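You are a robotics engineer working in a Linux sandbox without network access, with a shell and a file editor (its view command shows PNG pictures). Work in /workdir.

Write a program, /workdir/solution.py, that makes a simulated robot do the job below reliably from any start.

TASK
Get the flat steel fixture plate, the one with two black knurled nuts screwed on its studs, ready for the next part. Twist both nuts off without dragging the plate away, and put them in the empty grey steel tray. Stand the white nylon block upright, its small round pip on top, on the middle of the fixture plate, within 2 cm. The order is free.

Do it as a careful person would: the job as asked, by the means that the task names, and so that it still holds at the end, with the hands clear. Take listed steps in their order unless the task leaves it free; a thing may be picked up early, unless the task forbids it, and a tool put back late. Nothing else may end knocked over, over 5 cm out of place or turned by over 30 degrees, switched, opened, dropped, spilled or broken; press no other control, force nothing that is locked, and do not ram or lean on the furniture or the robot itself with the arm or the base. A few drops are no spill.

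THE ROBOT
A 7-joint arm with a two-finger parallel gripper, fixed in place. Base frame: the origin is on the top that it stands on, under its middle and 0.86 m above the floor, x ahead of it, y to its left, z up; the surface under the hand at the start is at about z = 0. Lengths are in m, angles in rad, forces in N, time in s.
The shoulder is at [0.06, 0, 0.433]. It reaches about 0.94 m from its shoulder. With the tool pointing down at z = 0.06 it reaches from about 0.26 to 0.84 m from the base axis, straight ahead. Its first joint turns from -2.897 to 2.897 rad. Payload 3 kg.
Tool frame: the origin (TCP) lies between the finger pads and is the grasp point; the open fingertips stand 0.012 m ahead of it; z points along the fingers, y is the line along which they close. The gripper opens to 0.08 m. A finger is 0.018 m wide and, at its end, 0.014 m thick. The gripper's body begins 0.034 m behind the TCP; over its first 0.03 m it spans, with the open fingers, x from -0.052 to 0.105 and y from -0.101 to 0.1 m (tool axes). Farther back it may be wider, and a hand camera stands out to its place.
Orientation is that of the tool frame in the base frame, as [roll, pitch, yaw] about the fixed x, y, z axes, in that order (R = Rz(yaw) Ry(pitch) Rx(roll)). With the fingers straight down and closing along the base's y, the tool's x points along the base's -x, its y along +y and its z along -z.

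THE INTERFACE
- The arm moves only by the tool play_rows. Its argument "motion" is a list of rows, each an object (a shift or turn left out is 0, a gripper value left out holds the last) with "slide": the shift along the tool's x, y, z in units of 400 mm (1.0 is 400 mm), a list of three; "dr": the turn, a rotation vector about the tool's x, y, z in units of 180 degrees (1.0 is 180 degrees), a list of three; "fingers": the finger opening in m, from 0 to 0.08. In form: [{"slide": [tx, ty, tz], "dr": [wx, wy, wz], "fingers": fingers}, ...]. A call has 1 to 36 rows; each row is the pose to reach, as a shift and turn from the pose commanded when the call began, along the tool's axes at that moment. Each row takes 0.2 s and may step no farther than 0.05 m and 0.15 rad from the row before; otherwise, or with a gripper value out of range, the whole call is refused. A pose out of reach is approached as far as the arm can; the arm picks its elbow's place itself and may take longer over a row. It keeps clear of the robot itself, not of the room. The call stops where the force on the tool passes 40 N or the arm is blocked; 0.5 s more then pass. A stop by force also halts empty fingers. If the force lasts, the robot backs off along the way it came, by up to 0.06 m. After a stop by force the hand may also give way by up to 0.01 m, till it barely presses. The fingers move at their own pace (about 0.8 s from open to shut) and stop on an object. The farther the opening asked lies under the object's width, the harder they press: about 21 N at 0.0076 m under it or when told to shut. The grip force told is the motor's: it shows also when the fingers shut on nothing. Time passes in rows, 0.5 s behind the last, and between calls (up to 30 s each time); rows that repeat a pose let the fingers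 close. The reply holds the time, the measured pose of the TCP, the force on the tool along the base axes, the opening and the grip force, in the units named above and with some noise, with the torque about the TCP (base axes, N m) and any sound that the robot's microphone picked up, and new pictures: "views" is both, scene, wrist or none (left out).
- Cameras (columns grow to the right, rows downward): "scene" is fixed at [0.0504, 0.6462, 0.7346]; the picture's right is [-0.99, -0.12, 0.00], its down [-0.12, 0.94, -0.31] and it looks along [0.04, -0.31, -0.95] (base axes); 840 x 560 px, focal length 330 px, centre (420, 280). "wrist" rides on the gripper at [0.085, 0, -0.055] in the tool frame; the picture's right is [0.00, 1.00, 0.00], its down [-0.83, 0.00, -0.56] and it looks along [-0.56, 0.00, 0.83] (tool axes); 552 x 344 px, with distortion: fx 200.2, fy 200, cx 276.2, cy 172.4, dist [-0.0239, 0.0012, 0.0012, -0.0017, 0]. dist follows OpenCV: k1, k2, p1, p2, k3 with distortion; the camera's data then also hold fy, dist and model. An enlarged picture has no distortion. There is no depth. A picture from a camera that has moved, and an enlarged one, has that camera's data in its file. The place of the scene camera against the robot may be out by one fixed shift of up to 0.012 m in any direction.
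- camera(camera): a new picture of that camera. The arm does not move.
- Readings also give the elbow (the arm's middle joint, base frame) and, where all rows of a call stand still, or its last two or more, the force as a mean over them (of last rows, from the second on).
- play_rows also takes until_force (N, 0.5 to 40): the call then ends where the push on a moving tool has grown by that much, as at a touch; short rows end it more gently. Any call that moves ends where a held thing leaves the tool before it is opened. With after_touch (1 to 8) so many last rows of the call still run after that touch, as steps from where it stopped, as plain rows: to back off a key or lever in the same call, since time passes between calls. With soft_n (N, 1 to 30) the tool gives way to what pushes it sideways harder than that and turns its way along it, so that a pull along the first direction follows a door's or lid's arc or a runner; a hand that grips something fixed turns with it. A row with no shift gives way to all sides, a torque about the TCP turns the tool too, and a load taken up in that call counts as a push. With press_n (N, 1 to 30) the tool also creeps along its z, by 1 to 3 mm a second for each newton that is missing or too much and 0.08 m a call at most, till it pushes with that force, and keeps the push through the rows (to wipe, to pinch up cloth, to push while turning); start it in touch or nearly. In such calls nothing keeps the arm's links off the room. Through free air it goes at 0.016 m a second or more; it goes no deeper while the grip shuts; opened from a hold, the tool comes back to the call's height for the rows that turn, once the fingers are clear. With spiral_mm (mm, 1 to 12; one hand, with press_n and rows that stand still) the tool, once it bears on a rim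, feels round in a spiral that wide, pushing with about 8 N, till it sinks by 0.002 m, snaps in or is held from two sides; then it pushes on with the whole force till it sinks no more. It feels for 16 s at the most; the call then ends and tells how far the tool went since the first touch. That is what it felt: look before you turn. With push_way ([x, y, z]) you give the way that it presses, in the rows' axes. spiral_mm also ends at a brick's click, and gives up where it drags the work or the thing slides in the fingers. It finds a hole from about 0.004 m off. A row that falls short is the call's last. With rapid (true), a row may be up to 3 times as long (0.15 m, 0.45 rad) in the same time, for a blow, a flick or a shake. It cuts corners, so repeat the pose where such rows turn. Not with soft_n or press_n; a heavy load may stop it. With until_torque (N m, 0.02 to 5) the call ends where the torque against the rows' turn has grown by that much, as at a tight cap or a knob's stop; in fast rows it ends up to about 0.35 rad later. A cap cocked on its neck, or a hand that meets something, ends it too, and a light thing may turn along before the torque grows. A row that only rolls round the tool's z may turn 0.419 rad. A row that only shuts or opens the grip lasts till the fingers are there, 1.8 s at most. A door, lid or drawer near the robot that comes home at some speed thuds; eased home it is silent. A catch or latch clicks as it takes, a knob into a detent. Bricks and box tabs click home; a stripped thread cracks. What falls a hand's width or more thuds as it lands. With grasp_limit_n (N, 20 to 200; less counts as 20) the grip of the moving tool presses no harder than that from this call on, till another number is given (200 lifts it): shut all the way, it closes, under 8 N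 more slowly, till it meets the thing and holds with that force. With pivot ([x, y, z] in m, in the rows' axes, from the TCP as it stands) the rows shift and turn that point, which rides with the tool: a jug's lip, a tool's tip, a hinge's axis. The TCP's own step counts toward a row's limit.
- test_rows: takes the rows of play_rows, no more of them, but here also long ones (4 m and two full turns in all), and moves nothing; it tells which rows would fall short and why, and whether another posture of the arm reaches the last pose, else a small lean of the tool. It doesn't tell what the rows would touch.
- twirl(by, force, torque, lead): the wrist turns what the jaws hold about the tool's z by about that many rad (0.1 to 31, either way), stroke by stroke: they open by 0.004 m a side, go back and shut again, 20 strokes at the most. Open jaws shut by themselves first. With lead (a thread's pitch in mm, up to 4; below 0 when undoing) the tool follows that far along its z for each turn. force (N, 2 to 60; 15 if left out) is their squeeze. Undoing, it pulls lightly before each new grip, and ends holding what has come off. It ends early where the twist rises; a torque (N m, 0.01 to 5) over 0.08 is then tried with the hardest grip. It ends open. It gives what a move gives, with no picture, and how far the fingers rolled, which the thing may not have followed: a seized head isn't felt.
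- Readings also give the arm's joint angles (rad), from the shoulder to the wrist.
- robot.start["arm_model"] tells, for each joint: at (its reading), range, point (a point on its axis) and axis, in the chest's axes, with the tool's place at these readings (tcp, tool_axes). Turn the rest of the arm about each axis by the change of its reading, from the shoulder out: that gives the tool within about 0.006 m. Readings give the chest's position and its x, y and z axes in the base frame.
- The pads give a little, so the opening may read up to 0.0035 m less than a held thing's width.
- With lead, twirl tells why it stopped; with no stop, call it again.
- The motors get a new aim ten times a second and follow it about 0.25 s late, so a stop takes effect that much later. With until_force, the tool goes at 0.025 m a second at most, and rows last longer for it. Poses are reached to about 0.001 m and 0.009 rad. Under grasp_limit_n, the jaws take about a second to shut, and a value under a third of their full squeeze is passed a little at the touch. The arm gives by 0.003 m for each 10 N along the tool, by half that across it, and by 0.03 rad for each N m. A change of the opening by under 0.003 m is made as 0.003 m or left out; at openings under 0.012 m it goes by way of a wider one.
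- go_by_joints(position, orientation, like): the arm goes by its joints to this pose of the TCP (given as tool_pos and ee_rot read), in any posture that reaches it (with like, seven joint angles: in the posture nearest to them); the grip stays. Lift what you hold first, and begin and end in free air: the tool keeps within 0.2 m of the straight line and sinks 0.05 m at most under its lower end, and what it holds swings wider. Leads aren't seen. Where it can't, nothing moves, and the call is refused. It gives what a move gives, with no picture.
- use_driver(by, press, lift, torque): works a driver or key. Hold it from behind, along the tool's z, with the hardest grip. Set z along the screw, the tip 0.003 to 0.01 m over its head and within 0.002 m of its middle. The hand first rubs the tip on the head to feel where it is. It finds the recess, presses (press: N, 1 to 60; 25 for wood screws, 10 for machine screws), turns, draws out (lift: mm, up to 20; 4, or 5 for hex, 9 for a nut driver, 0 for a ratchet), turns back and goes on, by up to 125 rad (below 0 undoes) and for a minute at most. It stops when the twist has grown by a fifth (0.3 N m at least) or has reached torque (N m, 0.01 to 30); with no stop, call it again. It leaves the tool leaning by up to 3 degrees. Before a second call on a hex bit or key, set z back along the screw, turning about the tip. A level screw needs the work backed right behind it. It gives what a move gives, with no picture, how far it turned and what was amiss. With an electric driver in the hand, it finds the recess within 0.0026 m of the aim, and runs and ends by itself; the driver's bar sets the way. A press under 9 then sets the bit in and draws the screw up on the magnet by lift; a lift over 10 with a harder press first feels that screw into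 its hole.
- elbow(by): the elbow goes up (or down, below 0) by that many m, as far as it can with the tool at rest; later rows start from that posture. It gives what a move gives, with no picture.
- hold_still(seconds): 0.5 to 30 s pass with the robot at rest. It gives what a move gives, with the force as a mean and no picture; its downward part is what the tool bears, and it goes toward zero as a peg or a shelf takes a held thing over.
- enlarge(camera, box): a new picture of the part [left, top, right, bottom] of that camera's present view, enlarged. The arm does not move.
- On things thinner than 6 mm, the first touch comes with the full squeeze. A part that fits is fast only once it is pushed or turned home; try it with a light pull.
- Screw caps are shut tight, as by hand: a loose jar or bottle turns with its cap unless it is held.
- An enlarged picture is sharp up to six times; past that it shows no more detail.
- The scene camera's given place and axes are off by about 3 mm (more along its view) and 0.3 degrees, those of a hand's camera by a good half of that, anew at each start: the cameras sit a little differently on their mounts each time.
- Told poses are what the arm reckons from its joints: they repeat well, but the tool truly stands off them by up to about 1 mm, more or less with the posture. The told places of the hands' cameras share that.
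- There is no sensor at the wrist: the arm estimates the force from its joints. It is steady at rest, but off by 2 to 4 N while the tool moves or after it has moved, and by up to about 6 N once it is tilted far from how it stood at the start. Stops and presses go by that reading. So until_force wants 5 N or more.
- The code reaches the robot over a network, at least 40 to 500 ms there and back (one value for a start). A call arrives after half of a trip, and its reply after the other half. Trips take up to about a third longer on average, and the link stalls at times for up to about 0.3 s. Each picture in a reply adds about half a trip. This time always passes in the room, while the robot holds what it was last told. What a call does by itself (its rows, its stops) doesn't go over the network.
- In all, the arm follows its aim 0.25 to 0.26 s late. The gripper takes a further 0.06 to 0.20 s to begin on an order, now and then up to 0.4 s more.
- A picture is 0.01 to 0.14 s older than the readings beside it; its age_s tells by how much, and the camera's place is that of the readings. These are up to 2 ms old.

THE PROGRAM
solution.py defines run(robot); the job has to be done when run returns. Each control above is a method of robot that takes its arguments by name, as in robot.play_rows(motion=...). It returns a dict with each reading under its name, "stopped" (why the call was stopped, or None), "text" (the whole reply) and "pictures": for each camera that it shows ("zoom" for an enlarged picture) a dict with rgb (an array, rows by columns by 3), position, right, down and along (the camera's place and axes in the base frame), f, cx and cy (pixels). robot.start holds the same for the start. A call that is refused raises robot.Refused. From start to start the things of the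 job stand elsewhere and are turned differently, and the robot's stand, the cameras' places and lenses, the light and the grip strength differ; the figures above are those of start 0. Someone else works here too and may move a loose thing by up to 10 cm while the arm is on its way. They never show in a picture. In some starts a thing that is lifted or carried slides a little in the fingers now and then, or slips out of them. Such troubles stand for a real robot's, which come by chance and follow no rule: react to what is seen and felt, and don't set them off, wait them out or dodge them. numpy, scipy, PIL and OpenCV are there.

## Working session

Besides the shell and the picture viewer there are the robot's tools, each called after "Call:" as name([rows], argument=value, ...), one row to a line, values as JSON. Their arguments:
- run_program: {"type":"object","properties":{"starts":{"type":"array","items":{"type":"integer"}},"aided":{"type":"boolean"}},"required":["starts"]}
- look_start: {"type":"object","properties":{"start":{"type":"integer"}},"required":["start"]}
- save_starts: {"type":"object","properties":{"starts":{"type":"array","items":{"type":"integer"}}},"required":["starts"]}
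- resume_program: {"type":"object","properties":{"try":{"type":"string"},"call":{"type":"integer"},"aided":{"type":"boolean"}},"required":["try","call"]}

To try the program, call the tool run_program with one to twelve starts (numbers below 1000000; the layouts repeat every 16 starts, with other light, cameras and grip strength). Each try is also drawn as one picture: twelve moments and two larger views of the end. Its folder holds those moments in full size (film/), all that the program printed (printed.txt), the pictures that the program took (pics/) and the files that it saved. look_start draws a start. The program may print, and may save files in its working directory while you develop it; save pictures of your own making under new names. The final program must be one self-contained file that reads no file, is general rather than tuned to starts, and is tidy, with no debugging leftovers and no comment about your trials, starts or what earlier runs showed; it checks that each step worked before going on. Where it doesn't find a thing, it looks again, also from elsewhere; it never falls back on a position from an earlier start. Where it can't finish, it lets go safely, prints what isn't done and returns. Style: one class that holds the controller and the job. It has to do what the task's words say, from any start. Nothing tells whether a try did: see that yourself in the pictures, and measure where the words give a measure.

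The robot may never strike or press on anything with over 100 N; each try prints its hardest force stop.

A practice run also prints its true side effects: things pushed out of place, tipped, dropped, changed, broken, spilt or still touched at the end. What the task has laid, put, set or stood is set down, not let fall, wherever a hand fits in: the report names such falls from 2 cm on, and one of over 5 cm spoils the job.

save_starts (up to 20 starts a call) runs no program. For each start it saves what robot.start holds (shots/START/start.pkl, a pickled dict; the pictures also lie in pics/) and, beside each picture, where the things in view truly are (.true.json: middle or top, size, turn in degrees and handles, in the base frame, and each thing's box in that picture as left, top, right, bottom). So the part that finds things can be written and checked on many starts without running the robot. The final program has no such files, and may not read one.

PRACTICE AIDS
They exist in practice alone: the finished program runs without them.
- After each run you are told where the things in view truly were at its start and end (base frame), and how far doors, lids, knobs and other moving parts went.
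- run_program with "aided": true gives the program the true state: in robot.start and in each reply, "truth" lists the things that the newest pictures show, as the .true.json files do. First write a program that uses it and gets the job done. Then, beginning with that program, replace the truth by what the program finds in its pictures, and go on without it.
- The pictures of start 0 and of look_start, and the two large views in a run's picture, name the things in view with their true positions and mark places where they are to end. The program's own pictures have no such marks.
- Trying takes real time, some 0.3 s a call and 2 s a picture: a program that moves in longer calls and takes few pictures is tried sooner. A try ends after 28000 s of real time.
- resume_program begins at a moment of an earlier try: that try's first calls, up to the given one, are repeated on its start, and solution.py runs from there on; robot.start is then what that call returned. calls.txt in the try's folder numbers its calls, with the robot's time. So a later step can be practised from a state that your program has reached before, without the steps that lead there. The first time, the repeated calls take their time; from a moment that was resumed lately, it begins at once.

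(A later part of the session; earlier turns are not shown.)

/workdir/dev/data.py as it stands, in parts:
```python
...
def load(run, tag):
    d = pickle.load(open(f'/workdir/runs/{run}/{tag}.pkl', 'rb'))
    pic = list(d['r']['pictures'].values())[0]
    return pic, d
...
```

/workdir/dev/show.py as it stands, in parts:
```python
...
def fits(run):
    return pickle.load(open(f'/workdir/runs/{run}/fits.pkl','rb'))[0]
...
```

Call:
run_program(starts=[219,223,213,215,225,227,230,234,237,238])

```text
start 219: the program ran to its end; ended at 772 s after 320 calls; force stops 0; side effects: none; picture: runs/016_start219/film.png
truly, at the start (base frame, m): fixture plate middle [0.438, 0.438, 0.023], turned 45.0 degrees; arbor tray top [0.615, 0.615, 0.004], turned 45.0 degrees; nylon blank middle [0.203, 0.59, 0.022], turned 45.0 degrees; press lever middle [0.005, 0.493, 0.326], turned to 0.0 degrees (shut 0.0, open 150.0); press ram middle [0.021, 0.403, 0.243], slid to 0.0 (shut 0.0, open 0.06); rear bush middle [0.127, 0.509, 0.027], slid to 0.0 (shut 0.0, open 0.016); front bush middle [0.191, 0.445, 0.027], slid to 0.0 (shut 0.0, open 0.016); steel link middle [0.139, 0.52, 0.011], turned 45.0 degrees; nylon pip middle [0.203, 0.59, 0.044], slid to -0.0 (shut 0.0, open 0.005); steel link middle [0.202, 0.457, 0.011], turned 45.0 degrees; collet middle [0.156, 0.672, 0.024], turned 45.0 degrees; collet middle [0.129, 0.716, 0.024], turned 85.0 degrees; end mill middle [0.014, 0.75, 0.055], turned 45.0 degrees; collet tray middle [0.17, 0.721, 0.01], turned 45.0 degrees; end mill middle [0.046, 0.781, 0.057], turned 45.0 degrees; measuring jug middle [-0.11, 0.725, 0.073], turned -45.0 degrees
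truly, at the end (base frame, m): fixture plate middle [0.436, 0.437, 0.023], turned 46.0 degrees; arbor tray top [0.615, 0.615, 0.004], turned 45.0 degrees; nylon blank middle [0.435, 0.437, 0.042], turned 46.0 degrees; nylon pip middle [0.435, 0.437, 0.064], slid to 0.0 (shut 0.0, open 0.005); front bush middle [0.191, 0.445, 0.027], slid to 0.0 (shut 0.0, open 0.016); steel link middle [0.202, 0.457, 0.011], turned 45.0 degrees; knurled nut middle [0.565, 0.565, 0.014], turned -58.0 degrees; knurled nut middle [0.602, 0.591, 0.018], turned -88.0 degrees; rear bush middle [0.127, 0.509, 0.027], slid to 0.0 (shut 0.0, open 0.016); steel link middle [0.139, 0.52, 0.011], turned 45.0 degrees; arbor tray middle [0.615, 0.615, 0.02], turned 45.0 degrees; collet middle [0.156, 0.672, 0.024], turned 45.0 degrees; press ram middle [0.021, 0.403, 0.243], slid to 0.0 (shut 0.0, open 0.06); collet tray middle [0.17, 0.721, 0.01], turned 45.0 degrees; collet middle [0.129, 0.716, 0.024], turned 85.0 degrees; press lever middle [0.005, 0.493, 0.326], turned to 0.0 degrees (shut 0.0, open 150.0)
truly, parts that move: press lever turns from 0 (shut) to 150 (open) degrees: 0 at the start, 0 to 0 on the way, 0 at the end; press ram slides from 0 (shut) to 60 (open) mm: 0 at the start, 0 to 0 on the way, 0 at the end; rear bush slides from 0 (shut) to 16 (open) mm: 0 at the start, 0 to 0 on the way, 0 at the end; front bush slides from 0 (shut) to 16 (open) mm: 0 at the start, 0 to 0 on the way, 0 at the end; nylon pip slides from 0 (shut) to 5 (open) mm: -0 at the start, -0 to -0 on the way, 0 at the end; aluminium pip slides from 0 (shut) to 5 (open) mm: -0 at the start, -0 to -0 on the way, -0 at the end; brass pip slides from 0 (shut) to 5 (open) mm: 0 at the start, 0 to 0 on the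 way, 0 at the end
Setback: the nut slipped out of the fingers.
Setback: the nut is no longer where it was.
Done: both nuts lie in the tray and the block stands on the middle of the plate.

start 223: the program ran to its end; ended at 267 s after 142 calls; force stops 0; side effects: none; picture: runs/016_start223/film.png
truly, at the start (base frame, m): fixture plate middle [0.42, 0.0, 0.023], turned 0.0 degrees; arbor tray top [0.67, 0.0, 0.004], turned 0.0 degrees; nylon blank middle [0.696, 0.234, 0.022], turned 0.0 degrees; collet nut middle [0.58, 0.28, 0.083], turned 0.0 degrees; collet middle [0.58, 0.28, 0.072], turned 20.0 degrees; collet chuck middle [0.58, 0.28, 0.042], turned 0.0 degrees; knurled nut middle [0.46, 0.0, 0.038], turned 0.0 degrees; collet middle [0.385, 0.365, 0.024], turned 0.0 degrees; collet middle [0.472, 0.415, 0.024], turned 60.0 degrees; knurled nut middle [0.38, 0.0, 0.038], turned 0.0 degrees; collet tray middle [0.43, 0.39, 0.01], turned 0.0 degrees; parallel bar middle [0.555, 0.4, 0.004], turned 90.0 degrees; collet middle [0.397, 0.415, 0.024], turned 40.0 degrees; front bush middle [0.25, 0.18, 0.027], slid to 0.0 (shut 0.0, open 0.016); parallel bar middle [0.595, 0.4, 0.004], turned 92.0 degrees; steel link middle [0.266, 0.18, 0.011], turned 0.0 degrees
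truly, at the end (base frame, m): fixture plate middle [0.42, 0.0, 0.023], turned 0.0 degrees; arbor tray top [0.67, 0.0, 0.004], turned 0.0 degrees; nylon blank middle [0.696, 0.234, 0.022], turned 0.0 degrees; knurled nut middle [0.38, 0.0, 0.038], turned 0.0 degrees; knurled nut middle [0.596, 0.0, 0.014], turned 145.0 degrees; steel link middle [0.266, 0.18, 0.011], turned 0.0 degrees; arbor tray middle [0.67, 0.0, 0.02], turned 0.0 degrees; middle bench drawer middle [0.5, 0.03, -0.15], slid to 0.0 (shut 0.0, open 0.36); collet middle [0.385, 0.365, 0.024], turned 0.0 degrees; collet tray middle [0.43, 0.39, 0.01], turned 0.0 degrees; aluminium blank middle [0.76, 0.145, 0.022], turned 0.0 degrees; press lever middle [0.152, 0.346, 0.326], turned to 0.0 degrees (shut 0.0, open 150.0)
truly, parts that move: front bush slides from 0 (shut) to 16 (open) mm: 0 at the start, 0 to 0 on the way, 0 at the end; press lever turns from 0 (shut) to 150 (open) degrees: 0 at the start, 0 to 0 on the way, 0 at the end; rear bush slides from 0 (shut) to 16 (open) mm: 0 at the start, 0 to 0 on the way, 0 at the end; press ram slides from 0 (shut) to 60 (open) mm: 0 at the start, 0 to 0 on the way, 0 at the end; middle bench drawer slides from 0 (shut) to 360 (open) mm: 0 at the start, 0 to 0 on the way, 0 at the end; aluminium pip slides from 0 (shut) to 5 (open) mm: -0 at the start, -0 to -0 on the way, -0 at the end; brass pip slides from 0 (shut) to 5 (open) mm: 0 at the start, 0 to 0 on the way, 0 at the end; nylon pip slides from 0 (shut) to 5 (open) mm: -0 at the start, -0 to -0 on the way, -0 at the end
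Setback: the hand fell short of its aim (None).
Setback: the hand fell short of its aim (None).
Setback: the hand fell short of its aim (None).
Setback: the hand fell short of its aim (None).
Setback: the hand fell short of its aim (None).
Setback: the hand fell short of its aim (None).
Setback: the hand fell short of its aim (None).
Setback: the hand fell short of its aim (None).
Setback: the hand fell short of its aim (None).
Setback: the hand fell short of its aim (None).
Setback: the hand fell short of its aim (None).
Setback: the hand fell short of its aim (None).
Not done: the two nuts are not both in the tray; the block does not stand on the middle of the plate.

start 213: the program ran to its end; ended at 515 s after 235 calls; force stops 0; side effects: none; picture: runs/016_start213/film.png
truly, at the start (base frame, m): fixture plate middle [0.438, 0.438, 0.023], turned 45.0 degrees; arbor tray top [0.615, 0.615, 0.004], turned 45.0 degrees; nylon blank middle [0.441, 0.722, 0.022], turned 45.0 degrees; press ram middle [0.021, 0.403, 0.243], slid to 0.0 (shut 0.0, open 0.06); press lever middle [0.005, 0.493, 0.326], turned to 0.0 degrees (shut 0.0, open 150.0); front bush middle [0.191, 0.445, 0.027], slid to 0.0 (shut 0.0, open 0.016); steel link middle [0.202, 0.457, 0.011], turned 45.0 degrees; rear bush middle [0.127, 0.509, 0.027], slid to 0.0 (shut 0.0, open 0.016); steel link middle [0.139, 0.52, 0.011], turned 45.0 degrees; knurled nut middle [0.41, 0.41, 0.038], turned 45.0 degrees; collet middle [0.156, 0.672, 0.024], turned 45.0 degrees; knurled nut middle [0.467, 0.467, 0.038], turned 45.0 degrees; collet middle [0.129, 0.716, 0.024], turned 85.0 degrees; collet tray middle [0.17, 0.721, 0.01], turned 45.0 degrees; collet nut middle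 [0.354, 0.749, 0.083], turned 45.0 degrees; collet middle [0.354, 0.749, 0.072], turned 65.0 degrees
truly, at the end (base frame, m): fixture plate middle [0.438, 0.438, 0.023], turned 45.0 degrees; arbor tray top [0.615, 0.615, 0.004], turned 45.0 degrees; nylon blank middle [0.438, 0.438, 0.042], turned 157.0 degrees; nylon pip middle [0.438, 0.438, 0.064], slid to 0.0 (shut 0.0, open 0.005); front bush middle [0.191, 0.445, 0.027], slid to 0.0 (shut 0.0, open 0.016); steel link middle [0.202, 0.457, 0.011], turned 45.0 degrees; knurled nut middle [0.566, 0.564, 0.014], turned -160.0 degrees; knurled nut middle [0.597, 0.599, 0.014], turned -159.0 degrees; collet nut middle [0.354, 0.749, 0.083], turned 45.0 degrees; collet middle [0.354, 0.749, 0.072], turned 65.0 degrees; rear bush middle [0.127, 0.509, 0.027], slid to 0.0 (shut 0.0, open 0.016); steel link middle [0.139, 0.52, 0.011], turned 45.0 degrees; arbor tray middle [0.615, 0.615, 0.02], turned 45.0 degrees; collet middle [0.156, 0.672, 0.024], turned 45.0 degrees; press ram middle [0.021, 0.403, 0.243], slid to 0.0 (shut 0.0, open 0.06); collet tray middle [0.17, 0.721, 0.01], turned 45.0 degrees
truly, parts that move: press ram slides from 0 (shut) to 60 (open) mm: 0 at the start, 0 to 0 on the way, 0 at the end; press lever turns from 0 (shut) to 150 (open) degrees: 0 at the start, 0 to 0 on the way, 0 at the end; front bush slides from 0 (shut) to 16 (open) mm: 0 at the start, 0 to 0 on the way, 0 at the end; rear bush slides from 0 (shut) to 16 (open) mm: 0 at the start, 0 to 0 on the way, 0 at the end; nylon pip slides from 0 (shut) to 5 (open) mm: -0 at the start, -0 to -0 on the way, 0 at the end; aluminium pip slides from 0 (shut) to 5 (open) mm: -0 at the start, -0 to -0 on the way, -0 at the end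; brass pip slides from 0 (shut) to 5 (open) mm: 0 at the start, 0 to 0 on the way, 0 at the end
Done: both nuts lie in the tray and the block stands on the middle of the plate.

start 215: the program ran to its end; ended at 606 s after 313 calls; force stops 0; side effects: none; picture: runs/016_start215/film.png
truly, at the start (base frame, m): fixture plate middle [0.438, 0.438, 0.023], turned 45.0 degrees; arbor tray top [0.615, 0.615, 0.004], turned 45.0 degrees; nylon blank middle [0.49, 0.718, 0.022], turned 45.0 degrees; press ram middle [0.021, 0.403, 0.243], slid to 0.0 (shut 0.0, open 0.06); press lever middle [0.005, 0.493, 0.326], turned to 0.0 degrees (shut 0.0, open 150.0); front bush middle [0.191, 0.445, 0.027], slid to 0.0 (shut 0.0, open 0.016); rear bush middle [0.127, 0.509, 0.027], slid to 0.0 (shut 0.0, open 0.016); steel link middle [0.202, 0.457, 0.011], turned 45.0 degrees; steel link middle [0.139, 0.52, 0.011], turned 45.0 degrees; knurled nut middle [0.41, 0.41, 0.038], turned 45.0 degrees; collet middle [0.156, 0.672, 0.024], turned 45.0 degrees; knurled nut middle [0.467, 0.467, 0.038], turned 45.0 degrees; collet middle [0.129, 0.716, 0.024], turned 85.0 degrees; steel flat middle [-0.057, 0.17, 0.006], turned 45.0 degrees; collet tray middle [0.17, 0.721, 0.01], turned 45.0 degrees; end mill middle [0.014, 0.75, 0.055], turned 45.0 degrees
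truly, at the end (base frame, m): fixture plate middle [0.437, 0.438, 0.023], turned 45.0 degrees; arbor tray top [0.615, 0.615, 0.004], turned 45.0 degrees; nylon blank middle [0.437, 0.438, 0.042], turned 158.0 degrees; nylon pip middle [0.437, 0.438, 0.064], slid to 0.0 (shut 0.0, open 0.005); front bush middle [0.191, 0.445, 0.027], slid to 0.0 (shut 0.0, open 0.016); steel link middle [0.202, 0.457, 0.011], turned 45.0 degrees; knurled nut middle [0.565, 0.563, 0.014], turned -80.0 degrees; knurled nut middle [0.598, 0.586, 0.014], turned -75.0 degrees; collet nut middle [0.354, 0.749, 0.083], turned 45.0 degrees; collet middle [0.354, 0.749, 0.072], turned 65.0 degrees; rear bush middle [0.127, 0.509, 0.027], slid to 0.0 (shut 0.0, open 0.016); steel link middle [0.139, 0.52, 0.011], turned 45.0 degrees; arbor tray middle [0.615, 0.615, 0.02], turned 45.0 degrees; collet chuck middle [0.354, 0.749, 0.042], turned 45.0 degrees; collet middle [0.156, 0.672, 0.024], turned 45.0 degrees; press ram middle [0.021, 0.403, 0.243], slid to 0.0 (shut 0.0, open 0.06)
truly, parts that move: press ram slides from 0 (shut) to 60 (open) mm: 0 at the start, 0 to 0 on the way, 0 at the end; press lever turns from 0 (shut) to 150 (open) degrees: 0 at the start, 0 to 0 on the way, 0 at the end; front bush slides from 0 (shut) to 16 (open) mm: 0 at the start, 0 to 0 on the way, 0 at the end; rear bush slides from 0 (shut) to 16 (open) mm: 0 at the start, 0 to 0 on the way, 0 at the end; nylon pip slides from 0 (shut) to 5 (open) mm: -0 at the start, -0 to -0 on the way, 0 at the end; aluminium pip slides from 0 (shut) to 5 (open) mm: -0 at the start, -0 to -0 on the way, -0 at the end; brass pip slides from 0 (shut) to 5 (open) mm: 0 at the start, 0 to 0 on the way, 0 at the end
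Setback: the nylon block slipped out of the fingers.
Done: both nuts lie in the tray and the block stands on the middle of the plate.

start 225: the program ran to its end; ended at 483 s after 238 calls; force stops 0; side effects: none; picture: runs/016_start225/film.png
truly, at the start (base frame, m): fixture plate middle [0.438, 0.438, 0.023], turned 45.0 degrees; arbor tray top [0.615, 0.615, 0.004], turned 45.0 degrees; nylon blank middle [0.263, 0.58, 0.022], turned 45.0 degrees; press lever middle [0.005, 0.493, 0.326], turned to 0.0 degrees (shut 0.0, open 150.0); end mill middle [0.014, 0.75, 0.055], turned 45.0 degrees; press ram middle [0.021, 0.403, 0.243], slid to 0.0 (shut 0.0, open 0.06); end mill middle [0.046, 0.781, 0.057], turned 45.0 degrees; measuring jug middle [-0.11, 0.725, 0.073], turned -45.0 degrees; end mill middle [0.078, 0.813, 0.059], turned 45.0 degrees; collet middle [0.129, 0.716, 0.024], turned 85.0 degrees; collet middle [0.156, 0.672, 0.024], turned 45.0 degrees; end mill middle [0.11, 0.845, 0.061], turned 45.0 degrees; end mill stand middle [0.094, 0.829, 0.02], turned 45.0 degrees; collet middle [0.182, 0.769, 0.024], turned 105.0 degrees; end mill middle [0.141, 0.877, 0.063], turned 45.0 degrees; rear bush middle [0.127, 0.509, 0.027], slid to 0.0 (shut 0.0, open 0.016)
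truly, at the end (base frame, m): fixture plate middle [0.438, 0.437, 0.023], turned 45.0 degrees; arbor tray top [0.615, 0.615, 0.004], turned 45.0 degrees; nylon blank middle [0.438, 0.438, 0.042], turned 44.0 degrees; nylon pip middle [0.438, 0.438, 0.064], slid to 0.0 (shut 0.0, open 0.005); front bush middle [0.191, 0.445, 0.027], slid to 0.0 (shut 0.0, open 0.016); steel link middle [0.202, 0.457, 0.011], turned 45.0 degrees; knurled nut middle [0.565, 0.564, 0.014], turned -162.0 degrees; knurled nut middle [0.589, 0.599, 0.014], turned -160.0 degrees; collet nut middle [0.354, 0.75, 0.083], turned 45.0 degrees; collet middle [0.354, 0.75, 0.072], turned 65.0 degrees; rear bush middle [0.127, 0.509, 0.027], slid to 0.0 (shut 0.0, open 0.016); steel link middle [0.139, 0.52, 0.011], turned 45.0 degrees; arbor tray middle [0.615, 0.615, 0.02], turned 45.0 degrees; collet chuck middle [0.354, 0.75, 0.042], turned 45.0 degrees; collet middle [0.156, 0.672, 0.024], turned 45.0 degrees; press ram middle [0.021, 0.403, 0.243], slid to 0.0 (shut 0.0, open 0.06)
truly, parts that move: press lever turns from 0 (shut) to 150 (open) degrees: 0 at the start, 0 to 0 on the way, 0 at the end; press ram slides from 0 (shut) to 60 (open) mm: 0 at the start, 0 to 0 on the way, 0 at the end; rear bush slides from 0 (shut) to 16 (open) mm: 0 at the start, 0 to 0 on the way, 0 at the end; front bush slides from 0 (shut) to 16 (open) mm: 0 at the start, 0 to 0 on the way, 0 at the end; nylon pip slides from 0 (shut) to 5 (open) mm: -0 at the start, -0 to -0 on the way, 0 at the end; aluminium pip slides from 0 (shut) to 5 (open) mm: -0 at the start, -0 to -0 on the way, -0 at the end; brass pip slides from 0 (shut) to 5 (open) mm: 0 at the start, 0 to 0 on the way, 0 at the end
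Done: both nuts lie in the tray and the block stands on the middle of the plate.

start 227: the program ran to its end; ended at 464 s after 236 calls; force stops 0; side effects: none; picture: runs/016_start227/film.png
truly, at the start (base frame, m): fixture plate middle [0.403, 0.403, 0.023], turned 45.0 degrees; arbor tray top [0.58, 0.58, 0.004], turned 45.0 degrees; nylon blank middle [0.414, 0.604, 0.022], turned 45.0 degrees; knurled nut middle [0.375, 0.375, 0.038], turned 45.0 degrees; knurled nut middle [0.431, 0.431, 0.038], turned 45.0 degrees; front bush middle [0.156, 0.41, 0.027], slid to 0.0 (shut 0.0, open 0.016); steel link middle [0.167, 0.421, 0.011], turned 45.0 degrees; arbor tray middle [0.58, 0.58, 0.02], turned 45.0 degrees; middle bench drawer middle [0.438, 0.481, -0.15], slid to 0.0 (shut 0.0, open 0.36)
truly, at the end (base frame, m): fixture plate middle [0.403, 0.403, 0.023], turned 46.0 degrees; arbor tray top [0.58, 0.58, 0.004], turned 45.0 degrees; nylon blank middle [0.403, 0.403, 0.042], turned 46.0 degrees; nylon pip middle [0.403, 0.403, 0.064], slid to 0.0 (shut 0.0, open 0.005); front bush middle [0.156, 0.41, 0.027], slid to 0.0 (shut 0.0, open 0.016); steel link middle [0.167, 0.421, 0.011], turned 45.0 degrees; knurled nut middle [0.53, 0.529, 0.014], turned -161.0 degrees; knurled nut middle [0.559, 0.56, 0.014], turned -162.0 degrees; collet nut middle [0.318, 0.714, 0.083], turned 45.0 degrees; rear bush middle [0.092, 0.474, 0.027], slid to 0.0 (shut 0.0, open 0.016); steel link middle [0.103, 0.485, 0.011], turned 45.0 degrees; arbor tray middle [0.58, 0.58, 0.02], turned 45.0 degrees; collet chuck middle [0.318, 0.714, 0.042], turned 45.0 degrees; collet middle [0.12, 0.636, 0.024], turned 45.0 degrees; middle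 bench drawer middle [0.438, 0.481, -0.15], slid to 0.0 (shut 0.0, open 0.36); collet tray middle [0.134, 0.686, 0.01], turned 45.0 degrees
truly, parts that move: front bush slides from 0 (shut) to 16 (open) mm: 0 at the start, 0 to 0 on the way, 0 at the end; middle bench drawer slides from 0 (shut) to 360 (open) mm: 0 at the start, 0 to 0 on the way, 0 at the end; nylon pip slides from 0 (shut) to 5 (open) mm: -0 at the start, -0 to -0 on the way, 0 at the end; rear bush slides from 0 (shut) to 16 (open) mm: 0 at the start, 0 to 0 on the way, 0 at the end; aluminium pip slides from 0 (shut) to 5 (open) mm: -0 at the start, -0 to -0 on the way, -0 at the end; brass pip slides from 0 (shut) to 5 (open) mm: 0 at the start, 0 to 0 on the way, 0 at the end; left bench drawer slides from 0 (shut) to 360 (open) mm: 0 at the start, 0 to 0 on the way, 0 at the end; right bench drawer slides from 0 (shut) to 360 (open) mm: 0 at the start, 0 to 0 on the way, 0 at the end
Done: both nuts lie in the tray and the block stands on the middle of the plate.

start 230: the program ran to its end; ended at 506 s after 256 calls; force stops 0; side effects: none; picture: runs/016_start230/film.png
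truly, at the start (base frame, m): fixture plate middle [0.438, 0.438, 0.023], turned 45.0 degrees; arbor tray top [0.615, 0.615, 0.004], turned 45.0 degrees; nylon blank middle [0.245, 0.587, 0.022], turned 45.0 degrees; knurled nut middle [0.41, 0.41, 0.038], turned 45.0 degrees
truly, at the end (base frame, m): fixture plate middle [0.438, 0.437, 0.023], turned 46.0 degrees; arbor tray top [0.615, 0.615, 0.004], turned 45.0 degrees; nylon blank middle [0.439, 0.437, 0.042], turned 46.0 degrees; nylon pip middle [0.439, 0.437, 0.064], slid to 0.0 (shut 0.0, open 0.005); front bush middle [0.191, 0.445, 0.027], slid to 0.0 (shut 0.0, open 0.016); steel link middle [0.202, 0.457, 0.011], turned 45.0 degrees; knurled nut middle [0.566, 0.565, 0.014], turned -36.0 degrees; knurled nut middle [0.597, 0.596, 0.014], turned 1.0 degrees; collet nut middle [0.354, 0.749, 0.083], turned 45.0 degrees; rear bush middle [0.127, 0.509, 0.027], slid to 0.0 (shut 0.0, open 0.016); steel link middle [0.139, 0.52, 0.011], turned 45.0 degrees; arbor tray middle [0.615, 0.615, 0.02], turned 45.0 degrees; collet chuck middle [0.354, 0.749, 0.042], turned 45.0 degrees; collet middle [0.156, 0.672, 0.024], turned 45.0 degrees; middle bench drawer middle [0.474, 0.516, -0.15], slid to 0.0 (shut 0.0, open 0.36); press ram middle [0.021, 0.403, 0.243], slid to 0.0 (shut 0.0, open 0.06)
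truly, parts that move: front bush slides from 0 (shut) to 16 (open) mm: 0 at the start, 0 to 0 on the way, 0 at the end; press ram slides from 0 (shut) to 60 (open) mm: 0 at the start, 0 to 0 on the way, 0 at the end; middle bench drawer slides from 0 (shut) to 360 (open) mm: 0 at the start, 0 to 0 on the way, 0 at the end; rear bush slides from 0 (shut) to 16 (open) mm: 0 at the start, 0 to 0 on the way, 0 at the end; press lever turns from 0 (shut) to 150 (open) degrees: 0 at the start, 0 to 0 on the way, 0 at the end; nylon pip slides from 0 (shut) to 5 (open) mm: -0 at the start, -0 to -0 on the way, 0 at the end; aluminium pip slides from 0 (shut) to 5 (open) mm: -0 at the start, -0 to -0 on the way, -0 at the end; brass pip slides from 0 (shut) to 5 (open) mm: 0 at the start, 0 to 0 on the way, 0 at the end
Done: both nuts lie in the tray and the block stands on the middle of the plate.

start 234: the program ran to its end; ended at 493 s after 244 calls; force stops 0; side effects: none; picture: runs/016_start234/film.png
truly, at the start (base frame, m): fixture plate middle [0.474, 0.474, 0.023], turned 45.0 degrees; arbor tray top [0.651, 0.651, 0.004], turned 45.0 degrees; nylon blank middle [0.328, 0.597, 0.022], turned 45.0 degrees; press ram middle [0.057, 0.438, 0.243], slid to 0.0 (shut 0.0, open 0.06); press lever middle [0.04, 0.529, 0.326], turned to 0.0 degrees (shut 0.0, open 150.0); steel flat middle [-0.064, 0.247, 0.006], turned 45.0 degrees; steel flat middle [-0.021, 0.205, 0.006], turned 45.0 degrees; grey rag middle [-0.164, 0.337, 0.003], its own corners [[-0.167, 0.193, 0.003], [-0.024, 0.329, 0.003], [-0.159, 0.474, 0.004], [-0.303, 0.338, 0.003]], 100% lying open; front bush middle [0.226, 0.481, 0.027], slid to 0.0 (shut 0.0, open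 0.016); rear bush middle [0.163, 0.544, 0.027], slid to 0.0 (shut 0.0, open 0.016); steel link middle [0.238, 0.492, 0.011], turned 45.0 degrees; steel link middle [0.174, 0.556, 0.011], turned 45.0 degrees; lid middle [-0.382, 0.481, 0.216], turned 45.0 degrees
truly, at the end (base frame, m): fixture plate middle [0.471, 0.472, 0.023], turned 46.0 degrees; arbor tray top [0.651, 0.651, 0.004], turned 45.0 degrees; nylon blank middle [0.47, 0.472, 0.042], turned 46.0 degrees; nylon pip middle [0.47, 0.472, 0.064], slid to 0.0 (shut 0.0, open 0.005); front bush middle [0.226, 0.481, 0.027], slid to 0.0 (shut 0.0, open 0.016); steel link middle [0.238, 0.492, 0.011], turned 45.0 degrees; knurled nut middle [0.608, 0.595, 0.014], turned 157.0 degrees; knurled nut middle [0.625, 0.636, 0.014], turned -159.0 degrees; collet nut middle [0.389, 0.785, 0.083], turned 45.0 degrees; rear bush middle [0.163, 0.544, 0.027], slid to 0.0 (shut 0.0, open 0.016); collet middle [0.389, 0.785, 0.072], turned 65.0 degrees; steel link middle [0.174, 0.556, 0.011], turned 45.0 degrees; arbor tray middle [0.651, 0.651, 0.02], turned 45.0 degrees; collet middle [0.191, 0.707, 0.024], turned 45.0 degrees; press ram middle [0.057, 0.438, 0.243], slid to 0.0 (shut 0.0, open 0.06); collet tray middle [0.205, 0.757, 0.01], turned 45.0 degrees
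truly, parts that move: press ram slides from 0 (shut) to 60 (open) mm: 0 at the start, 0 to 0 on the way, 0 at the end; press lever turns from 0 (shut) to 150 (open) degrees: 0 at the start, 0 to 0 on the way, 0 at the end; front bush slides from 0 (shut) to 16 (open) mm: 0 at the start, 0 to 0 on the way, 0 at the end; rear bush slides from 0 (shut) to 16 (open) mm: 0 at the start, 0 to 0 on the way, 0 at the end; nylon pip slides from 0 (shut) to 5 (open) mm: -0 at the start, -0 to -0 on the way, 0 at the end; aluminium pip slides from 0 (shut) to 5 (open) mm: -0 at the start, -0 to -0 on the way, -0 at the end; brass pip slides from 0 (shut) to 5 (open) mm: 0 at the start, 0 to 0 on the way, 0 at the end
Done: both nuts lie in the tray and the block stands on the middle of the plate.

start 237: the program ran to its end; ended at 548 s after 253 calls; force stops 0; side effects: none; picture: runs/016_start237/film.png
truly, at the start (base frame, m): fixture plate middle [0.438, 0.438, 0.023], turned 45.0 degrees; arbor tray top [0.615, 0.615, 0.004], turned 45.0 degrees; nylon blank middle [0.335, 0.603, 0.022], turned 45.0 degrees; press ram middle [0.021, 0.403, 0.243], slid to 0.0 (shut 0.0, open 0.06); press lever middle [0.005, 0.493, 0.326], turned to 0.0 degrees (shut 0.0, open 150.0); rear bush middle [0.127, 0.509, 0.027], slid to 0.0 (shut 0.0, open 0.016); front bush middle [0.191, 0.445, 0.027], slid to 0.0 (shut 0.0, open 0.016); steel link middle [0.139, 0.52, 0.011], turned 45.0 degrees; steel link middle [0.202, 0.457, 0.011], turned 45.0 degrees; dull burr middle [-0.043, 0.268, 0.006], slid to 0.0 (shut 0.0, open 0.003); bright burr middle [0.0, 0.226, 0.006], slid to -0.0 (shut 0.0, open 0.003); collet middle [0.156, 0.672, 0.024], turned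 45.0 degrees; nylon pip middle [0.335, 0.603, 0.044], slid to -0.0 (shut 0.0, open 0.005); collet middle [0.129, 0.716, 0.024], turned 85.0 degrees; end mill middle [0.014, 0.75, 0.055], turned 45.0 degrees; steel flat middle [-0.099, 0.212, 0.006], turned 45.0 degrees
truly, at the end (base frame, m): fixture plate middle [0.437, 0.436, 0.023], turned 45.0 degrees; arbor tray top [0.615, 0.615, 0.004], turned 45.0 degrees; nylon blank middle [0.437, 0.437, 0.042], turned 44.0 degrees; nylon pip middle [0.437, 0.437, 0.064], slid to 0.0 (shut 0.0, open 0.005); front bush middle [0.191, 0.445, 0.027], slid to 0.0 (shut 0.0, open 0.016); steel link middle [0.202, 0.457, 0.011], turned 45.0 degrees; knurled nut middle [0.565, 0.565, 0.014], turned -176.0 degrees; knurled nut middle [0.588, 0.598, 0.014], turned -163.0 degrees; collet nut middle [0.354, 0.749, 0.083], turned 45.0 degrees; rear bush middle [0.127, 0.509, 0.027], slid to 0.0 (shut 0.0, open 0.016); collet middle [0.354, 0.749, 0.072], turned 65.0 degrees; steel link middle [0.139, 0.52, 0.011], turned 45.0 degrees; arbor tray middle [0.615, 0.615, 0.02], turned 45.0 degrees; collet middle [0.156, 0.672, 0.024], turned 45.0 degrees; press ram middle [0.021, 0.403, 0.243], slid to 0.0 (shut 0.0, open 0.06); collet tray middle [0.17, 0.721, 0.01], turned 45.0 degrees
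truly, parts that move: press ram slides from 0 (shut) to 60 (open) mm: 0 at the start, 0 to 0 on the way, 0 at the end; press lever turns from 0 (shut) to 150 (open) degrees: 0 at the start, 0 to 0 on the way, 0 at the end; rear bush slides from 0 (shut) to 16 (open) mm: 0 at the start, 0 to 0 on the way, 0 at the end; front bush slides from 0 (shut) to 16 (open) mm: 0 at the start, 0 to 0 on the way, 0 at the end; dull burr slides from 0 (shut) to 3 (open) mm: 0 at the start, 0 to 0 on the way, 0 at the end; bright burr slides from 0 (shut) to 3 (open) mm: -0 at the start, -0 to -0 on the way, -0 at the end; nylon pip slides from 0 (shut) to 5 (open) mm: -0 at the start, -0 to -0 on the way, 0 at the end; aluminium pip slides from 0 (shut) to 5 (open) mm: -0 at the start, -0 to -0 on the way, -0 at the end
Done: both nuts lie in the tray and the block stands on the middle of the plate.

start 238: the program ran to its end; ended at 514 s after 282 calls; force stops 0; side effects: none; picture: runs/016_start238/film.png
truly, at the start (base frame, m): fixture plate middle [0.403, 0.403, 0.023], turned 45.0 degrees; arbor tray top [0.58, 0.58, 0.004], turned 45.0 degrees; nylon blank middle [0.309, 0.562, 0.022], turned 45.0 degrees; knurled nut middle [0.375, 0.375, 0.038], turned 45.0 degrees; knurled nut middle [0.431, 0.431, 0.038], turned 45.0 degrees
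truly, at the end (base frame, m): fixture plate middle [0.403, 0.403, 0.023], turned 46.0 degrees; arbor tray top [0.58, 0.58, 0.004], turned 45.0 degrees; nylon blank middle [0.404, 0.403, 0.042], turned 46.0 degrees; nylon pip middle [0.404, 0.403, 0.064], slid to 0.0 (shut 0.0, open 0.005); front bush middle [0.156, 0.41, 0.027], slid to 0.0 (shut 0.0, open 0.016); steel link middle [0.167, 0.421, 0.011], turned 45.0 degrees; knurled nut middle [0.53, 0.529, 0.014], turned -79.0 degrees; knurled nut middle [0.552, 0.562, 0.014], turned 146.0 degrees; collet nut middle [0.318, 0.714, 0.083], turned 45.0 degrees; collet middle [0.318, 0.714, 0.072], turned 65.0 degrees; arbor tray middle [0.58, 0.58, 0.02], turned 45.0 degrees; aluminium blank middle [0.541, 0.746, 0.022], turned 45.0 degrees; parallel bar middle [0.216, 0.781, 0.004], turned 135.0 degrees; parallel bar middle [0.244, 0.81, 0.004], turned 137.0 degrees
truly, parts that move: front bush slides from 0 (shut) to 16 (open) mm: 0 at the start, 0 to 0 on the way, 0 at the end; nylon pip slides from 0 (shut) to 5 (open) mm: -0 at the start, -0 to -0 on the way, 0 at the end; middle bench drawer slides from 0 (shut) to 360 (open) mm: 0 at the start, 0 to 0 on the way, 0 at the end; rear bush slides from 0 (shut) to 16 (open) mm: 0 at the start, 0 to 0 on the way, 0 at the end; aluminium pip slides from 0 (shut) to 5 (open) mm: -0 at the start, -0 to -0 on the way, -0 at the end; brass pip slides from 0 (shut) to 5 (open) mm: 0 at the start, 0 to 0 on the way, 0 at the end; right bench drawer slides from 0 (shut) to 360 (open) mm: 0 at the start, 0 to 0 on the way, 0 at the end; gauge needle turns from 0 (shut) to 360 (open) degrees: -0.1 at the start, -0.1 to -0.1 on the way, -0.1 at the end
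Done: both nuts lie in the tray and the block stands on the middle of the plate.
```

```bash
cd /workdir
sed -i 's/|< spot/\\|< spot/;s/\\\\|< spot/\\|< spot/' dev/L.sh; cat dev/L.sh; dev/L.sh 016_start223 170 | sed -n 1,62p; python - <<'E'
import pickle,numpy as np
np.set_printoptions(precision=3,suppress=True,linewidth=200)
f,tr=pickle.load(open('runs/016_start223/fits.pkl','rb'))
for i,t in list(enumerate(tr))[76:96]:
    print(i,t[0],t[1],t[2],np.round(t[4],2), t[5][-60:].replace('\n','|'))
E
```

```text
#!/bin/bash
grep -v "^ *v[0-9]\|< spot\|survey\|next_step True" /workdir/runs/$1/log.txt | sed 's/ seen[0-9.]* w[-0-9.]* sp[0-9.]*//g; s/the force on the tool changed.*/TOUCH/' | cut -c1-${2:-140}
> leave_start [] t 0.0
> take_next [] t 5.9
 > find [[rec]; [0.42, 0.22, 0.36]] t 5.9
 < find PLATE[0.4216, -0.0012, 0.0, 0.0] s0.52/0.47
 > calibrate [] t 16.0
  < look_again [PLATE[0.4202, 0.0025, 0.0, 0.0] s0.59/0.45; rec]
  < look_again [PLATE[0.4186, -0.002, 0.0, 0.0] s0.54/0.47; rec]
 > find [[rec]; [0.4186, -0.002, 0.0, 0.0]] t 32.6
 < find TRAY[0.6704, -0.0, 0.0, 0.0] s0.46/0.30
  < look_again [TRAY[0.6689, -0.0, 0.0, 0.0] s0.47/0.34; rec]
 < nuts_in_tray []
  < look_again [PLATE[0.42, 0.0, 0.0, 0.0] s0.53/0.44; rec]
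 < nuts_on_studs [NUT[0.38, 0.0, 0.028, 0.0]; NUT[0.46, 0.0, 0.028, 0.0]]
 > unscrew [NUT[0.46, 0.0, 0.028, 0.0]] t 59.7
  < still_there PLATE[0.42, -0.0002, 0.0, 0.0] s0.46/0.26
  > take [NUT[0.46, -0.0002, 0.028, 0.0]] t 70.5
    roll 75.6 [0.4595, 0.0009, 0.043, 2.3006, -0.003] [-3.5, 1.8, 10.0] -0.11 [-0.5, 0.7, 0.2, 2.4, -1.3, 0.2, -1.3]
  > take [NUT[0.46, -0.0002, 0.029, 0.0]] t 80.8
    roll 86.7 [0.46, -0.0, 0.0439, 2.2986, -0.002] [-0.5, 1.3, -5.1] 0.01 [-0.5, 0.7, 0.2, 2.4, -1.3, 0.1, -1.3]
  > take [NUT[0.46, -0.0002, 0.03, 0.0]] t 91.9
    roll 97.0 [0.4603, -0.0003, 0.0451, 2.2986, -0.0] [3.6, 0.0, -5.7] -0.15 [-0.4, 0.7, 0.2, 2.4, -1.2, 0.1, -1.3]
  > take [NUT[0.46, -0.0002, 0.031, 0.0]] t 101.6
    roll 108.0 [0.4601, 0.0001, 0.0463, 2.3006, -0.0] [1.3, -0.7, -4.7] -0.01 [-0.4, 0.7, 0.2, 2.4, -1.2, 0.1, -1.3]
  > take [NUT[0.46, -0.0002, 0.032, 0.0]] t 112.7
    roll 117.7 [0.4601, -0.0001, 0.0478, 2.2966, 0.004] [2.4, 0.6, -2.9] 0.03 [-0.4, 0.7, 0.2, 2.4, -1.2, 0.1, -1.3]
  > take [NUT[0.46, -0.0002, 0.033, 0.0]] t 122.2
    roll 127.2 [0.4602, -0.0, 0.0486, 2.2956, 0.0] [-1.3, 1.9, -0.6] 0.0 [-0.4, 0.7, 0.2, 2.5, -1.2, 0.1, -1.4]
  > take [NUT[0.46, -0.0002, 0.034, 0.0]] t 131.7
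    roll 136.5 [0.4601, -0.0001, 0.0486, 2.3126, 0.002] [-0.2, 4.2, 0.1] 0.0 [-0.4, 0.7, 0.2, 2.5, -1.2, 0.1, -1.4]
  > take [NUT[0.46, -0.0002, 0.035, 0.0]] t 141.6
    roll 146.9 [0.4602, 0.0003, 0.0503, 2.3076, 0.003] [1.0, 1.7, -6.9] 0.01 [-0.3, 0.6, 0.1, 2.5, -1.2, 0.1, -1.4]
  > take [NUT[0.46, -0.0002, 0.036, 0.0]] t 152.1
    roll 157.0 [0.4586, 0.0003, 0.051, 2.2966, 0.0] [2.7, 3.7, -9.5] -0.06 [-0.3, 0.6, 0.1, 2.5, -1.1, 0.1, -1.4]
  > take [NUT[0.46, -0.0002, 0.037, 0.0]] t 161.8
    roll 166.9 [0.4596, -0.0004, 0.052, 2.3026, 0.002] [-0.8, 2.1, -5.5] 0.06 [-0.3, 0.6, 0.1, 2.5, -1.1, 0.1, -1.4]
  > take [NUT[0.46, -0.0002, 0.038, 0.0]] t 172.2
    roll 179.3 [0.4604, -0.0007, 0.0677, 2.3006, 0.004] [2.1, 0.5, -2.3] -0.08 [-0.4, 0.6, 0.2, 2.5, -1.1, 0.1, -1.5]
> store_nut [] t 183.5
 < choose [[0.5969, -0.0, 0.018, 3.1416, 0.0]; 0.0372]
 > carry [[0.5969, -0.0, 0.018, 3.1416, 0.0]] t 183.5
 < still_there TRAY[0.6704, 0.0003, 0.0, 0.0] s0.62/0.53
 > set_down [[0.5969, -0.0, 0.018, 3.1416, 0.0]] t 189.0
    STOP 197.6 [0.5982, -0.0001, 0.0219, 3.1346, 0.002] w 0.0272 F [3.1, 2.0, -0.3] stopped in row 16: TOUCH
 < set_down True
> take_next [] t 201.0
  < look_again [TRAY[0.6689, 0.0002, 0.0, 0.0] s0.46/0.34; rec]
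 < nuts_in_tray [NUT[0.5963, -0.0004, 0.004, 2.618] s0.50/0.00]
  < look_again [PLATE[0.4193, -0.0002, 0.0, 0.0] s0.53/0.44; rec]
 < nuts_on_studs [NUT[0.3793, -0.0002, 0.028, 0.0]]
 > unscrew [NUT[0.3793, -0.0002, 0.028, 0.0]] t 227.7
  < still_there PLATE[0.4197, -0.0008, 0.0, 0.0] s0.51/0.33
 ! unscrew RuntimeError('the hand fell short of its aim (None)')
! take_next RuntimeError('the hand fell short of its aim (None)')
> get_clear [] t 239.5
> take_next [] t 245.5
! take_next RuntimeError('the hand fell short of its aim (None)')
> get_clear [] t 246.4
> take_next [] t 248.4
! take_next RuntimeError('the hand fell short of its aim (None)')
> get_clear [] t 249.3
> take_next [] t 250.2
! take_next RuntimeError('the hand fell short of its aim (None)')
76 193.8 [ 0.596 -0.     0.047  3.144  0.002] 0.0272 [-0.62  0.88  0.51  2.06 -1.01  0.46 -2.46] 
77 197.6 [ 0.598 -0.     0.022  3.135  0.002] 0.0272 [-0.58  0.95  0.47  2.02 -1.04  0.44 -2.43] ose now lies on the row's line, as far along as the tool got
78 198.5 [ 0.597 -0.     0.022  3.135  0.002] 0.0272 [-0.58  0.94  0.47  2.02 -1.04  0.44 -2.43] 
79 199.5 [ 0.597 -0.     0.022  3.135  0.002] 0.0372 [-0.58  0.94  0.47  2.02 -1.04  0.44 -2.43] 
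80 201.0 [0.597 0.    0.082 3.135 0.002] 0.0372 [-0.66  0.8   0.57  2.12 -0.95  0.5  -2.49] 
81 202.1 [0.598 0.    0.17  3.133 0.002] 0.0372 [-0.81  0.61  0.76  2.21 -0.76  0.61 -2.61] 
82 205.7 [ 0.635 -0.     0.211  1.512 -0.002] 0.0372 [-0.53  0.48  0.52  2.11 -0.39  0.65 -1.25] 
83 209.0 [ 0.668  0.     0.251  0.001 -0.003] 0.0372 [-0.28  0.43  0.29  2.   -0.18  0.74  0.12] 
84 212.1 [ 0.656  0.048  0.199 -1.302 -0.002] 0.0372 [ 0.04  0.49  0.04  2.04 -0.04  0.62  1.41] 
85 216.7 [ 0.634 -0.036  0.2    0.807 -0.005] 0.0372 [-0.49  0.48  0.42  2.12 -0.34  0.6  -0.64] 
86 221.3 [ 0.718 -0.012  0.2    2.897  0.   ] 0.0372 [-0.68  0.82  0.76  1.74 -0.72  0.88 -2.5 ] 
87 227.7 [ 0.42   0.     0.171  1.568 -0.004] 0.0372 [-0.8   0.15  0.69  2.82 -0.43  0.22 -1.26] 
88 229.1 [ 0.42   0.     0.171  1.569 -0.003] 0.0522 [-0.8   0.15  0.69  2.82 -0.42  0.23 -1.27] 
89 230.2 [ 0.379 -0.     0.17   1.571  0.007] 0.0522 [-0.84  0.06  0.74  2.95 -0.35  0.14 -1.32] 
90 231.6 [ 0.379 -0.     0.087  1.57   0.   ] 0.0522 [-0.22  0.47 -0.05  2.68 -1.42 -0.02 -0.42] 
91 235.5 [ 0.38  -0.     0.042  1.57   0.   ] 0.0522 [-0.28  0.65  0.01  2.49 -1.9   0.01  0.06] 
92 238.7 [ 0.38  -0.002  0.042 -1.215  0.002] 0.0522 [-1.9   1.72  0.97  2.68 -2.18  1.46  2.08] 
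93 239.5 [ 0.379 -0.003  0.042 -1.222  0.01 ] 0.0522 [-1.91  1.72  0.97  2.68 -2.18  1.44  2.07] 
94 240.6 [ 0.379 -0.003  0.042 -1.222  0.01 ] 0.0622 [-1.91  1.72  0.97  2.68 -2.18  1.44  2.07] 
95 245.5 [ 0.379 -0.005  0.149 -1.213  0.012] 0.0622 [-1.97  1.72  1.28  2.82 -1.88  1.61  2.08] 
```

```bash
cd /workdir; dev/L.sh 016_start219 150 | grep -v roll | sed -n '/slipped/,$p' | head -50; echo; dev/L.sh 016_start219 150 | grep -v roll | grep -B6 -m1 slipped;  echo; dev/L.sh 016_start215 150 | grep -v roll | grep -B10 -A32 -m1 slipped
```

```text
 ! carry RuntimeError('the nut slipped out of the fingers')
! store_nut RuntimeError('the nut slipped out of the fingers')
> get_clear [] t 433.5
> take_next [] t 438.9
  < look_again [TRAY[0.6142, 0.6161, 0.0, 0.7911] s0.44/0.31; rec]
 < nuts_in_tray [NUT[0.5639, 0.5657, 0.004, 0.0] s0.51/0.10]
  < look_again [PLATE[0.4356, 0.4374, 0.0, 0.7962] s0.57/0.47; rec]
 < nuts_on_studs []
 > find_stray_nut [[NUT[0.5639, 0.5657, 0.004, 0.0] s0.51/0.10]] t 463.4
 < find_stray_nut NUT[0.4587, 0.4413, 0.02, 0.5236] s0.48/0.13
 > pick_up [NUT[0.4587, 0.4413, 0.02, 0.5236] s0.48/0.13] t 478.1
  > scan [NUT[0.4587, 0.4413, 0.02, 0.5236] s0.48/0.13] t 478.1
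  < scan NUT[0.4553, 0.4413, 0.02, 0.5236]
  < choose [[0.4553, 0.4413, 0.0386, 3.6652, 0.0]; 0.0520]
  < still_there None
 ! pick_up RuntimeError('the nut is no longer where it was')
! take_next RuntimeError('the nut is no longer where it was')
> get_clear [] t 509.4
> take_next [] t 515.4
  < look_again [TRAY[0.6139, 0.6161, 0.0, 0.7911] s0.44/0.30; rec]
 < nuts_in_tray [NUT[0.5641, 0.5657, 0.004, 1.5708] s0.52/0.11]
  < look_again [PLATE[0.4356, 0.4374, 0.0, 0.7962] s0.57/0.46; rec]
 < nuts_on_studs []
 > find_stray_nut [[NUT[0.5641, 0.5657, 0.004, 1.5708] s0.52/0.11]] t 543.4
 < find_stray_nut NUT[0.4584, 0.4409, 0.02, 0.5236] s0.48/0.15
 > pick_up [NUT[0.4584, 0.4409, 0.02, 0.5236] s0.48/0.15] t 558.2
  > scan [NUT[0.4584, 0.4409, 0.02, 0.5236] s0.48/0.15] t 558.2
  < scan NUT[0.4557, 0.4411, 0.02, 0.5236]
  < choose [[0.4557, 0.4411, 0.0386, 0.5236, 0.0]; 0.0520]
  < still_there NUT[0.4557, 0.4411, 0.02, 0.5236]
  > take [NUT[0.4557, 0.4411, 0.02, 0.5236]] t 591.1
> store_nut [] t 593.1
 < choose [[0.5999, 0.5905, 0.0262, 3.9327, 0.3]; 0.0430]
 > carry [[0.5999, 0.5905, 0.0262, 3.9327, 0.3]] t 593.1
 < still_there TRAY[0.6145, 0.6152, 0.0, 0.7836] s0.55/0.46
 > set_down [[0.5999, 0.5905, 0.0262, 3.9327, 0.3]] t 603.6
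    STOP 612.4 [0.5998, 0.5912, 0.0238, 3.9391, 0.298] w 0.0328 F [-0.7, 0.1, 0.9] stopped in row 34: TOUCH
 < set_down True
> take_next [] t 616.8
  < look_again [TRAY[0.6142, 0.6157, 0.0, 0.7859] s0.45/0.31; rec]
 < nuts_in_tray [NUT[0.6024, 0.5891, 0.004, 1.0472] s0.46/0.15; NUT[0.5637, 0.5661, 0.004, 0.0] s0.48/0.04]
  < look_again [PLATE[0.4352, 0.4374, 0.0, 0.7962] s0.56/0.46; rec]
 < nuts_on_studs []
 > look_at_block [] t 647.8
  > find [[rec; rec; rec]; [0.4352, 0.4374, 0.0, 0.7962]] t 647.8
  < find BLOCK[0.2006, 0.5927, 0.0, 0.7797] s0.71/0.49
 < look_at_block BLOCK[0.202, 0.5911, 0.0, 0.7797] s0.81/0.68
 > pick_up [BLOCK[0.202, 0.5911, 0.0, 0.7797] s0.81/0.68] t 668.2
  > scan [BLOCK[0.202, 0.5911, 0.0, 0.7797] s0.81/0.68] t 668.2
  < scan BLOCK[0.2016, 0.5914, 0.0, 0.7797]

  > take [NUT[0.4087, 0.4096, 0.037, 0.0]] t 405.3
  > take [NUT[0.4087, 0.4096, 0.038, 0.0]] t 416.9
> store_nut [] t 429.4
 < choose [[0.5856, 0.599, 0.0212, 3.9327, 0.3]; 0.0378]
 > carry [[0.5856, 0.599, 0.0212, 3.9327, 0.3]] t 429.4
    STOP 432.3 [0.4461, 0.4489, 0.095, 1.9113, 0.068] w 0.0 F [0.7, 0.9, 0.8] stopped in row 5: the held thing left the tool; the commanded pose is no
 ! carry RuntimeError('the nut slipped out of the fingers')

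 < look_at_block BLOCK[0.49, 0.7176, 0.0, 0.798] s0.81/0.68
 > pick_up [BLOCK[0.49, 0.7176, 0.0, 0.798] s0.81/0.68] t 443.5
  > scan [BLOCK[0.49, 0.7176, 0.0, 0.798] s0.81/0.68] t 443.5
  < scan BLOCK[0.4898, 0.7174, 0.0, 0.798]
  < choose [[0.4898, 0.7174, 0.0319, 4.3396, 0.6]; 0.0711]
  < still_there BLOCK[0.4898, 0.717, 0.0, 0.798] s0.88/0.82
  > take [BLOCK[0.4898, 0.717, 0.0, 0.798]] t 475.3
> stand_block [] t 477.4
 > carry [[0.4378, 0.4366, 0.0521, 0.7903, 0.595]] t 477.4
    STOP 479.8 [0.4835, 0.6876, 0.097, 3.9604, 0.594] w 0.0 F [4.5, 0.9, 1.8] stopped in row 4: the held thing left the tool; the commanded pose is no
 ! carry RuntimeError('the nylon block slipped out of the fingers')
! stand_block RuntimeError('the nylon block slipped out of the fingers')
> get_clear [] t 480.6
> take_next [] t 485.1
  < look_again [TRAY[0.6148, 0.6146, 0.0, 0.7904] s0.45/0.31; rec]
 < nuts_in_tray [NUT[0.598, 0.5859, 0.004, 1.5708] s0.54/0.24; NUT[0.5643, 0.5625, 0.004, 0.0] s0.42/0.01]
  < look_again [PLATE[0.4373, 0.4375, 0.0, 0.7903] s0.56/0.47; rec]
 < nuts_on_studs []
 > look_at_block [] t 511.7
  > find [[rec; rec; rec]; [0.4373, 0.4375, 0.0, 0.7903]] t 511.7
  < find BLOCK[0.4518, 0.6883, 0.0, 0.8683] s0.73/0.55
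 < look_at_block BLOCK[0.4522, 0.6883, 0.0, 0.8683] s0.82/0.71
 > pick_up [BLOCK[0.4522, 0.6883, 0.0, 0.8683] s0.82/0.71] t 528.0
  > scan [BLOCK[0.4522, 0.6883, 0.0, 0.8683] s0.82/0.71] t 528.0
  < scan BLOCK[0.4521, 0.6879, 0.0, 0.8683]
  < choose [[0.4521, 0.6879, 0.024, -1.1025, 0.4]; 0.0800]
  < still_there BLOCK[0.4528, 0.6881, 0.0, 0.8683] s0.86/0.82
  > take [BLOCK[0.4528, 0.6881, 0.0, 0.8683]] t 558.0
> stand_block [] t 559.7
 > carry [[0.4367, 0.4372, 0.044, 0.7903, 0.4]] t 559.7
 < still_there PLATE[0.4367, 0.4375, 0.0, 0.7967] s0.62/0.56
 > set_down [[0.4367, 0.4372, 0.044, 0.7903, 0.4]] t 564.9
    STOP 570.6 [0.4363, 0.4371, 0.0441, 0.7912, 0.401] w 0.0577 F [2.8, 2.6, 3.3] stopped in row 25: TOUCH
 < set_down True
> take_next [] t 573.8
  < look_again [TRAY[0.615, 0.615, 0.0, 0.7904] s0.45/0.31; rec]
 < nuts_in_tray [NUT[0.598, 0.5856, 0.004, 0.5236] s0.54/0.22; NUT[0.5641, 0.5623, 0.004, 1.0472] s0.41/0.01]
  < look_again [PLATE[0.4369, 0.4371, 0.0, 0.7903] s0.53/0.38; rec]
 < nuts_on_studs []
 > look_at_block [] t 593.5
 < look_at_block BLOCK[0.4363, 0.4375, 0.02, 2.7408] s0.60/0.37
> get_clear [] t 605.4
camera_error [-0.003, -0.0008, 0.0006] cpu 25 clock 605.4
```

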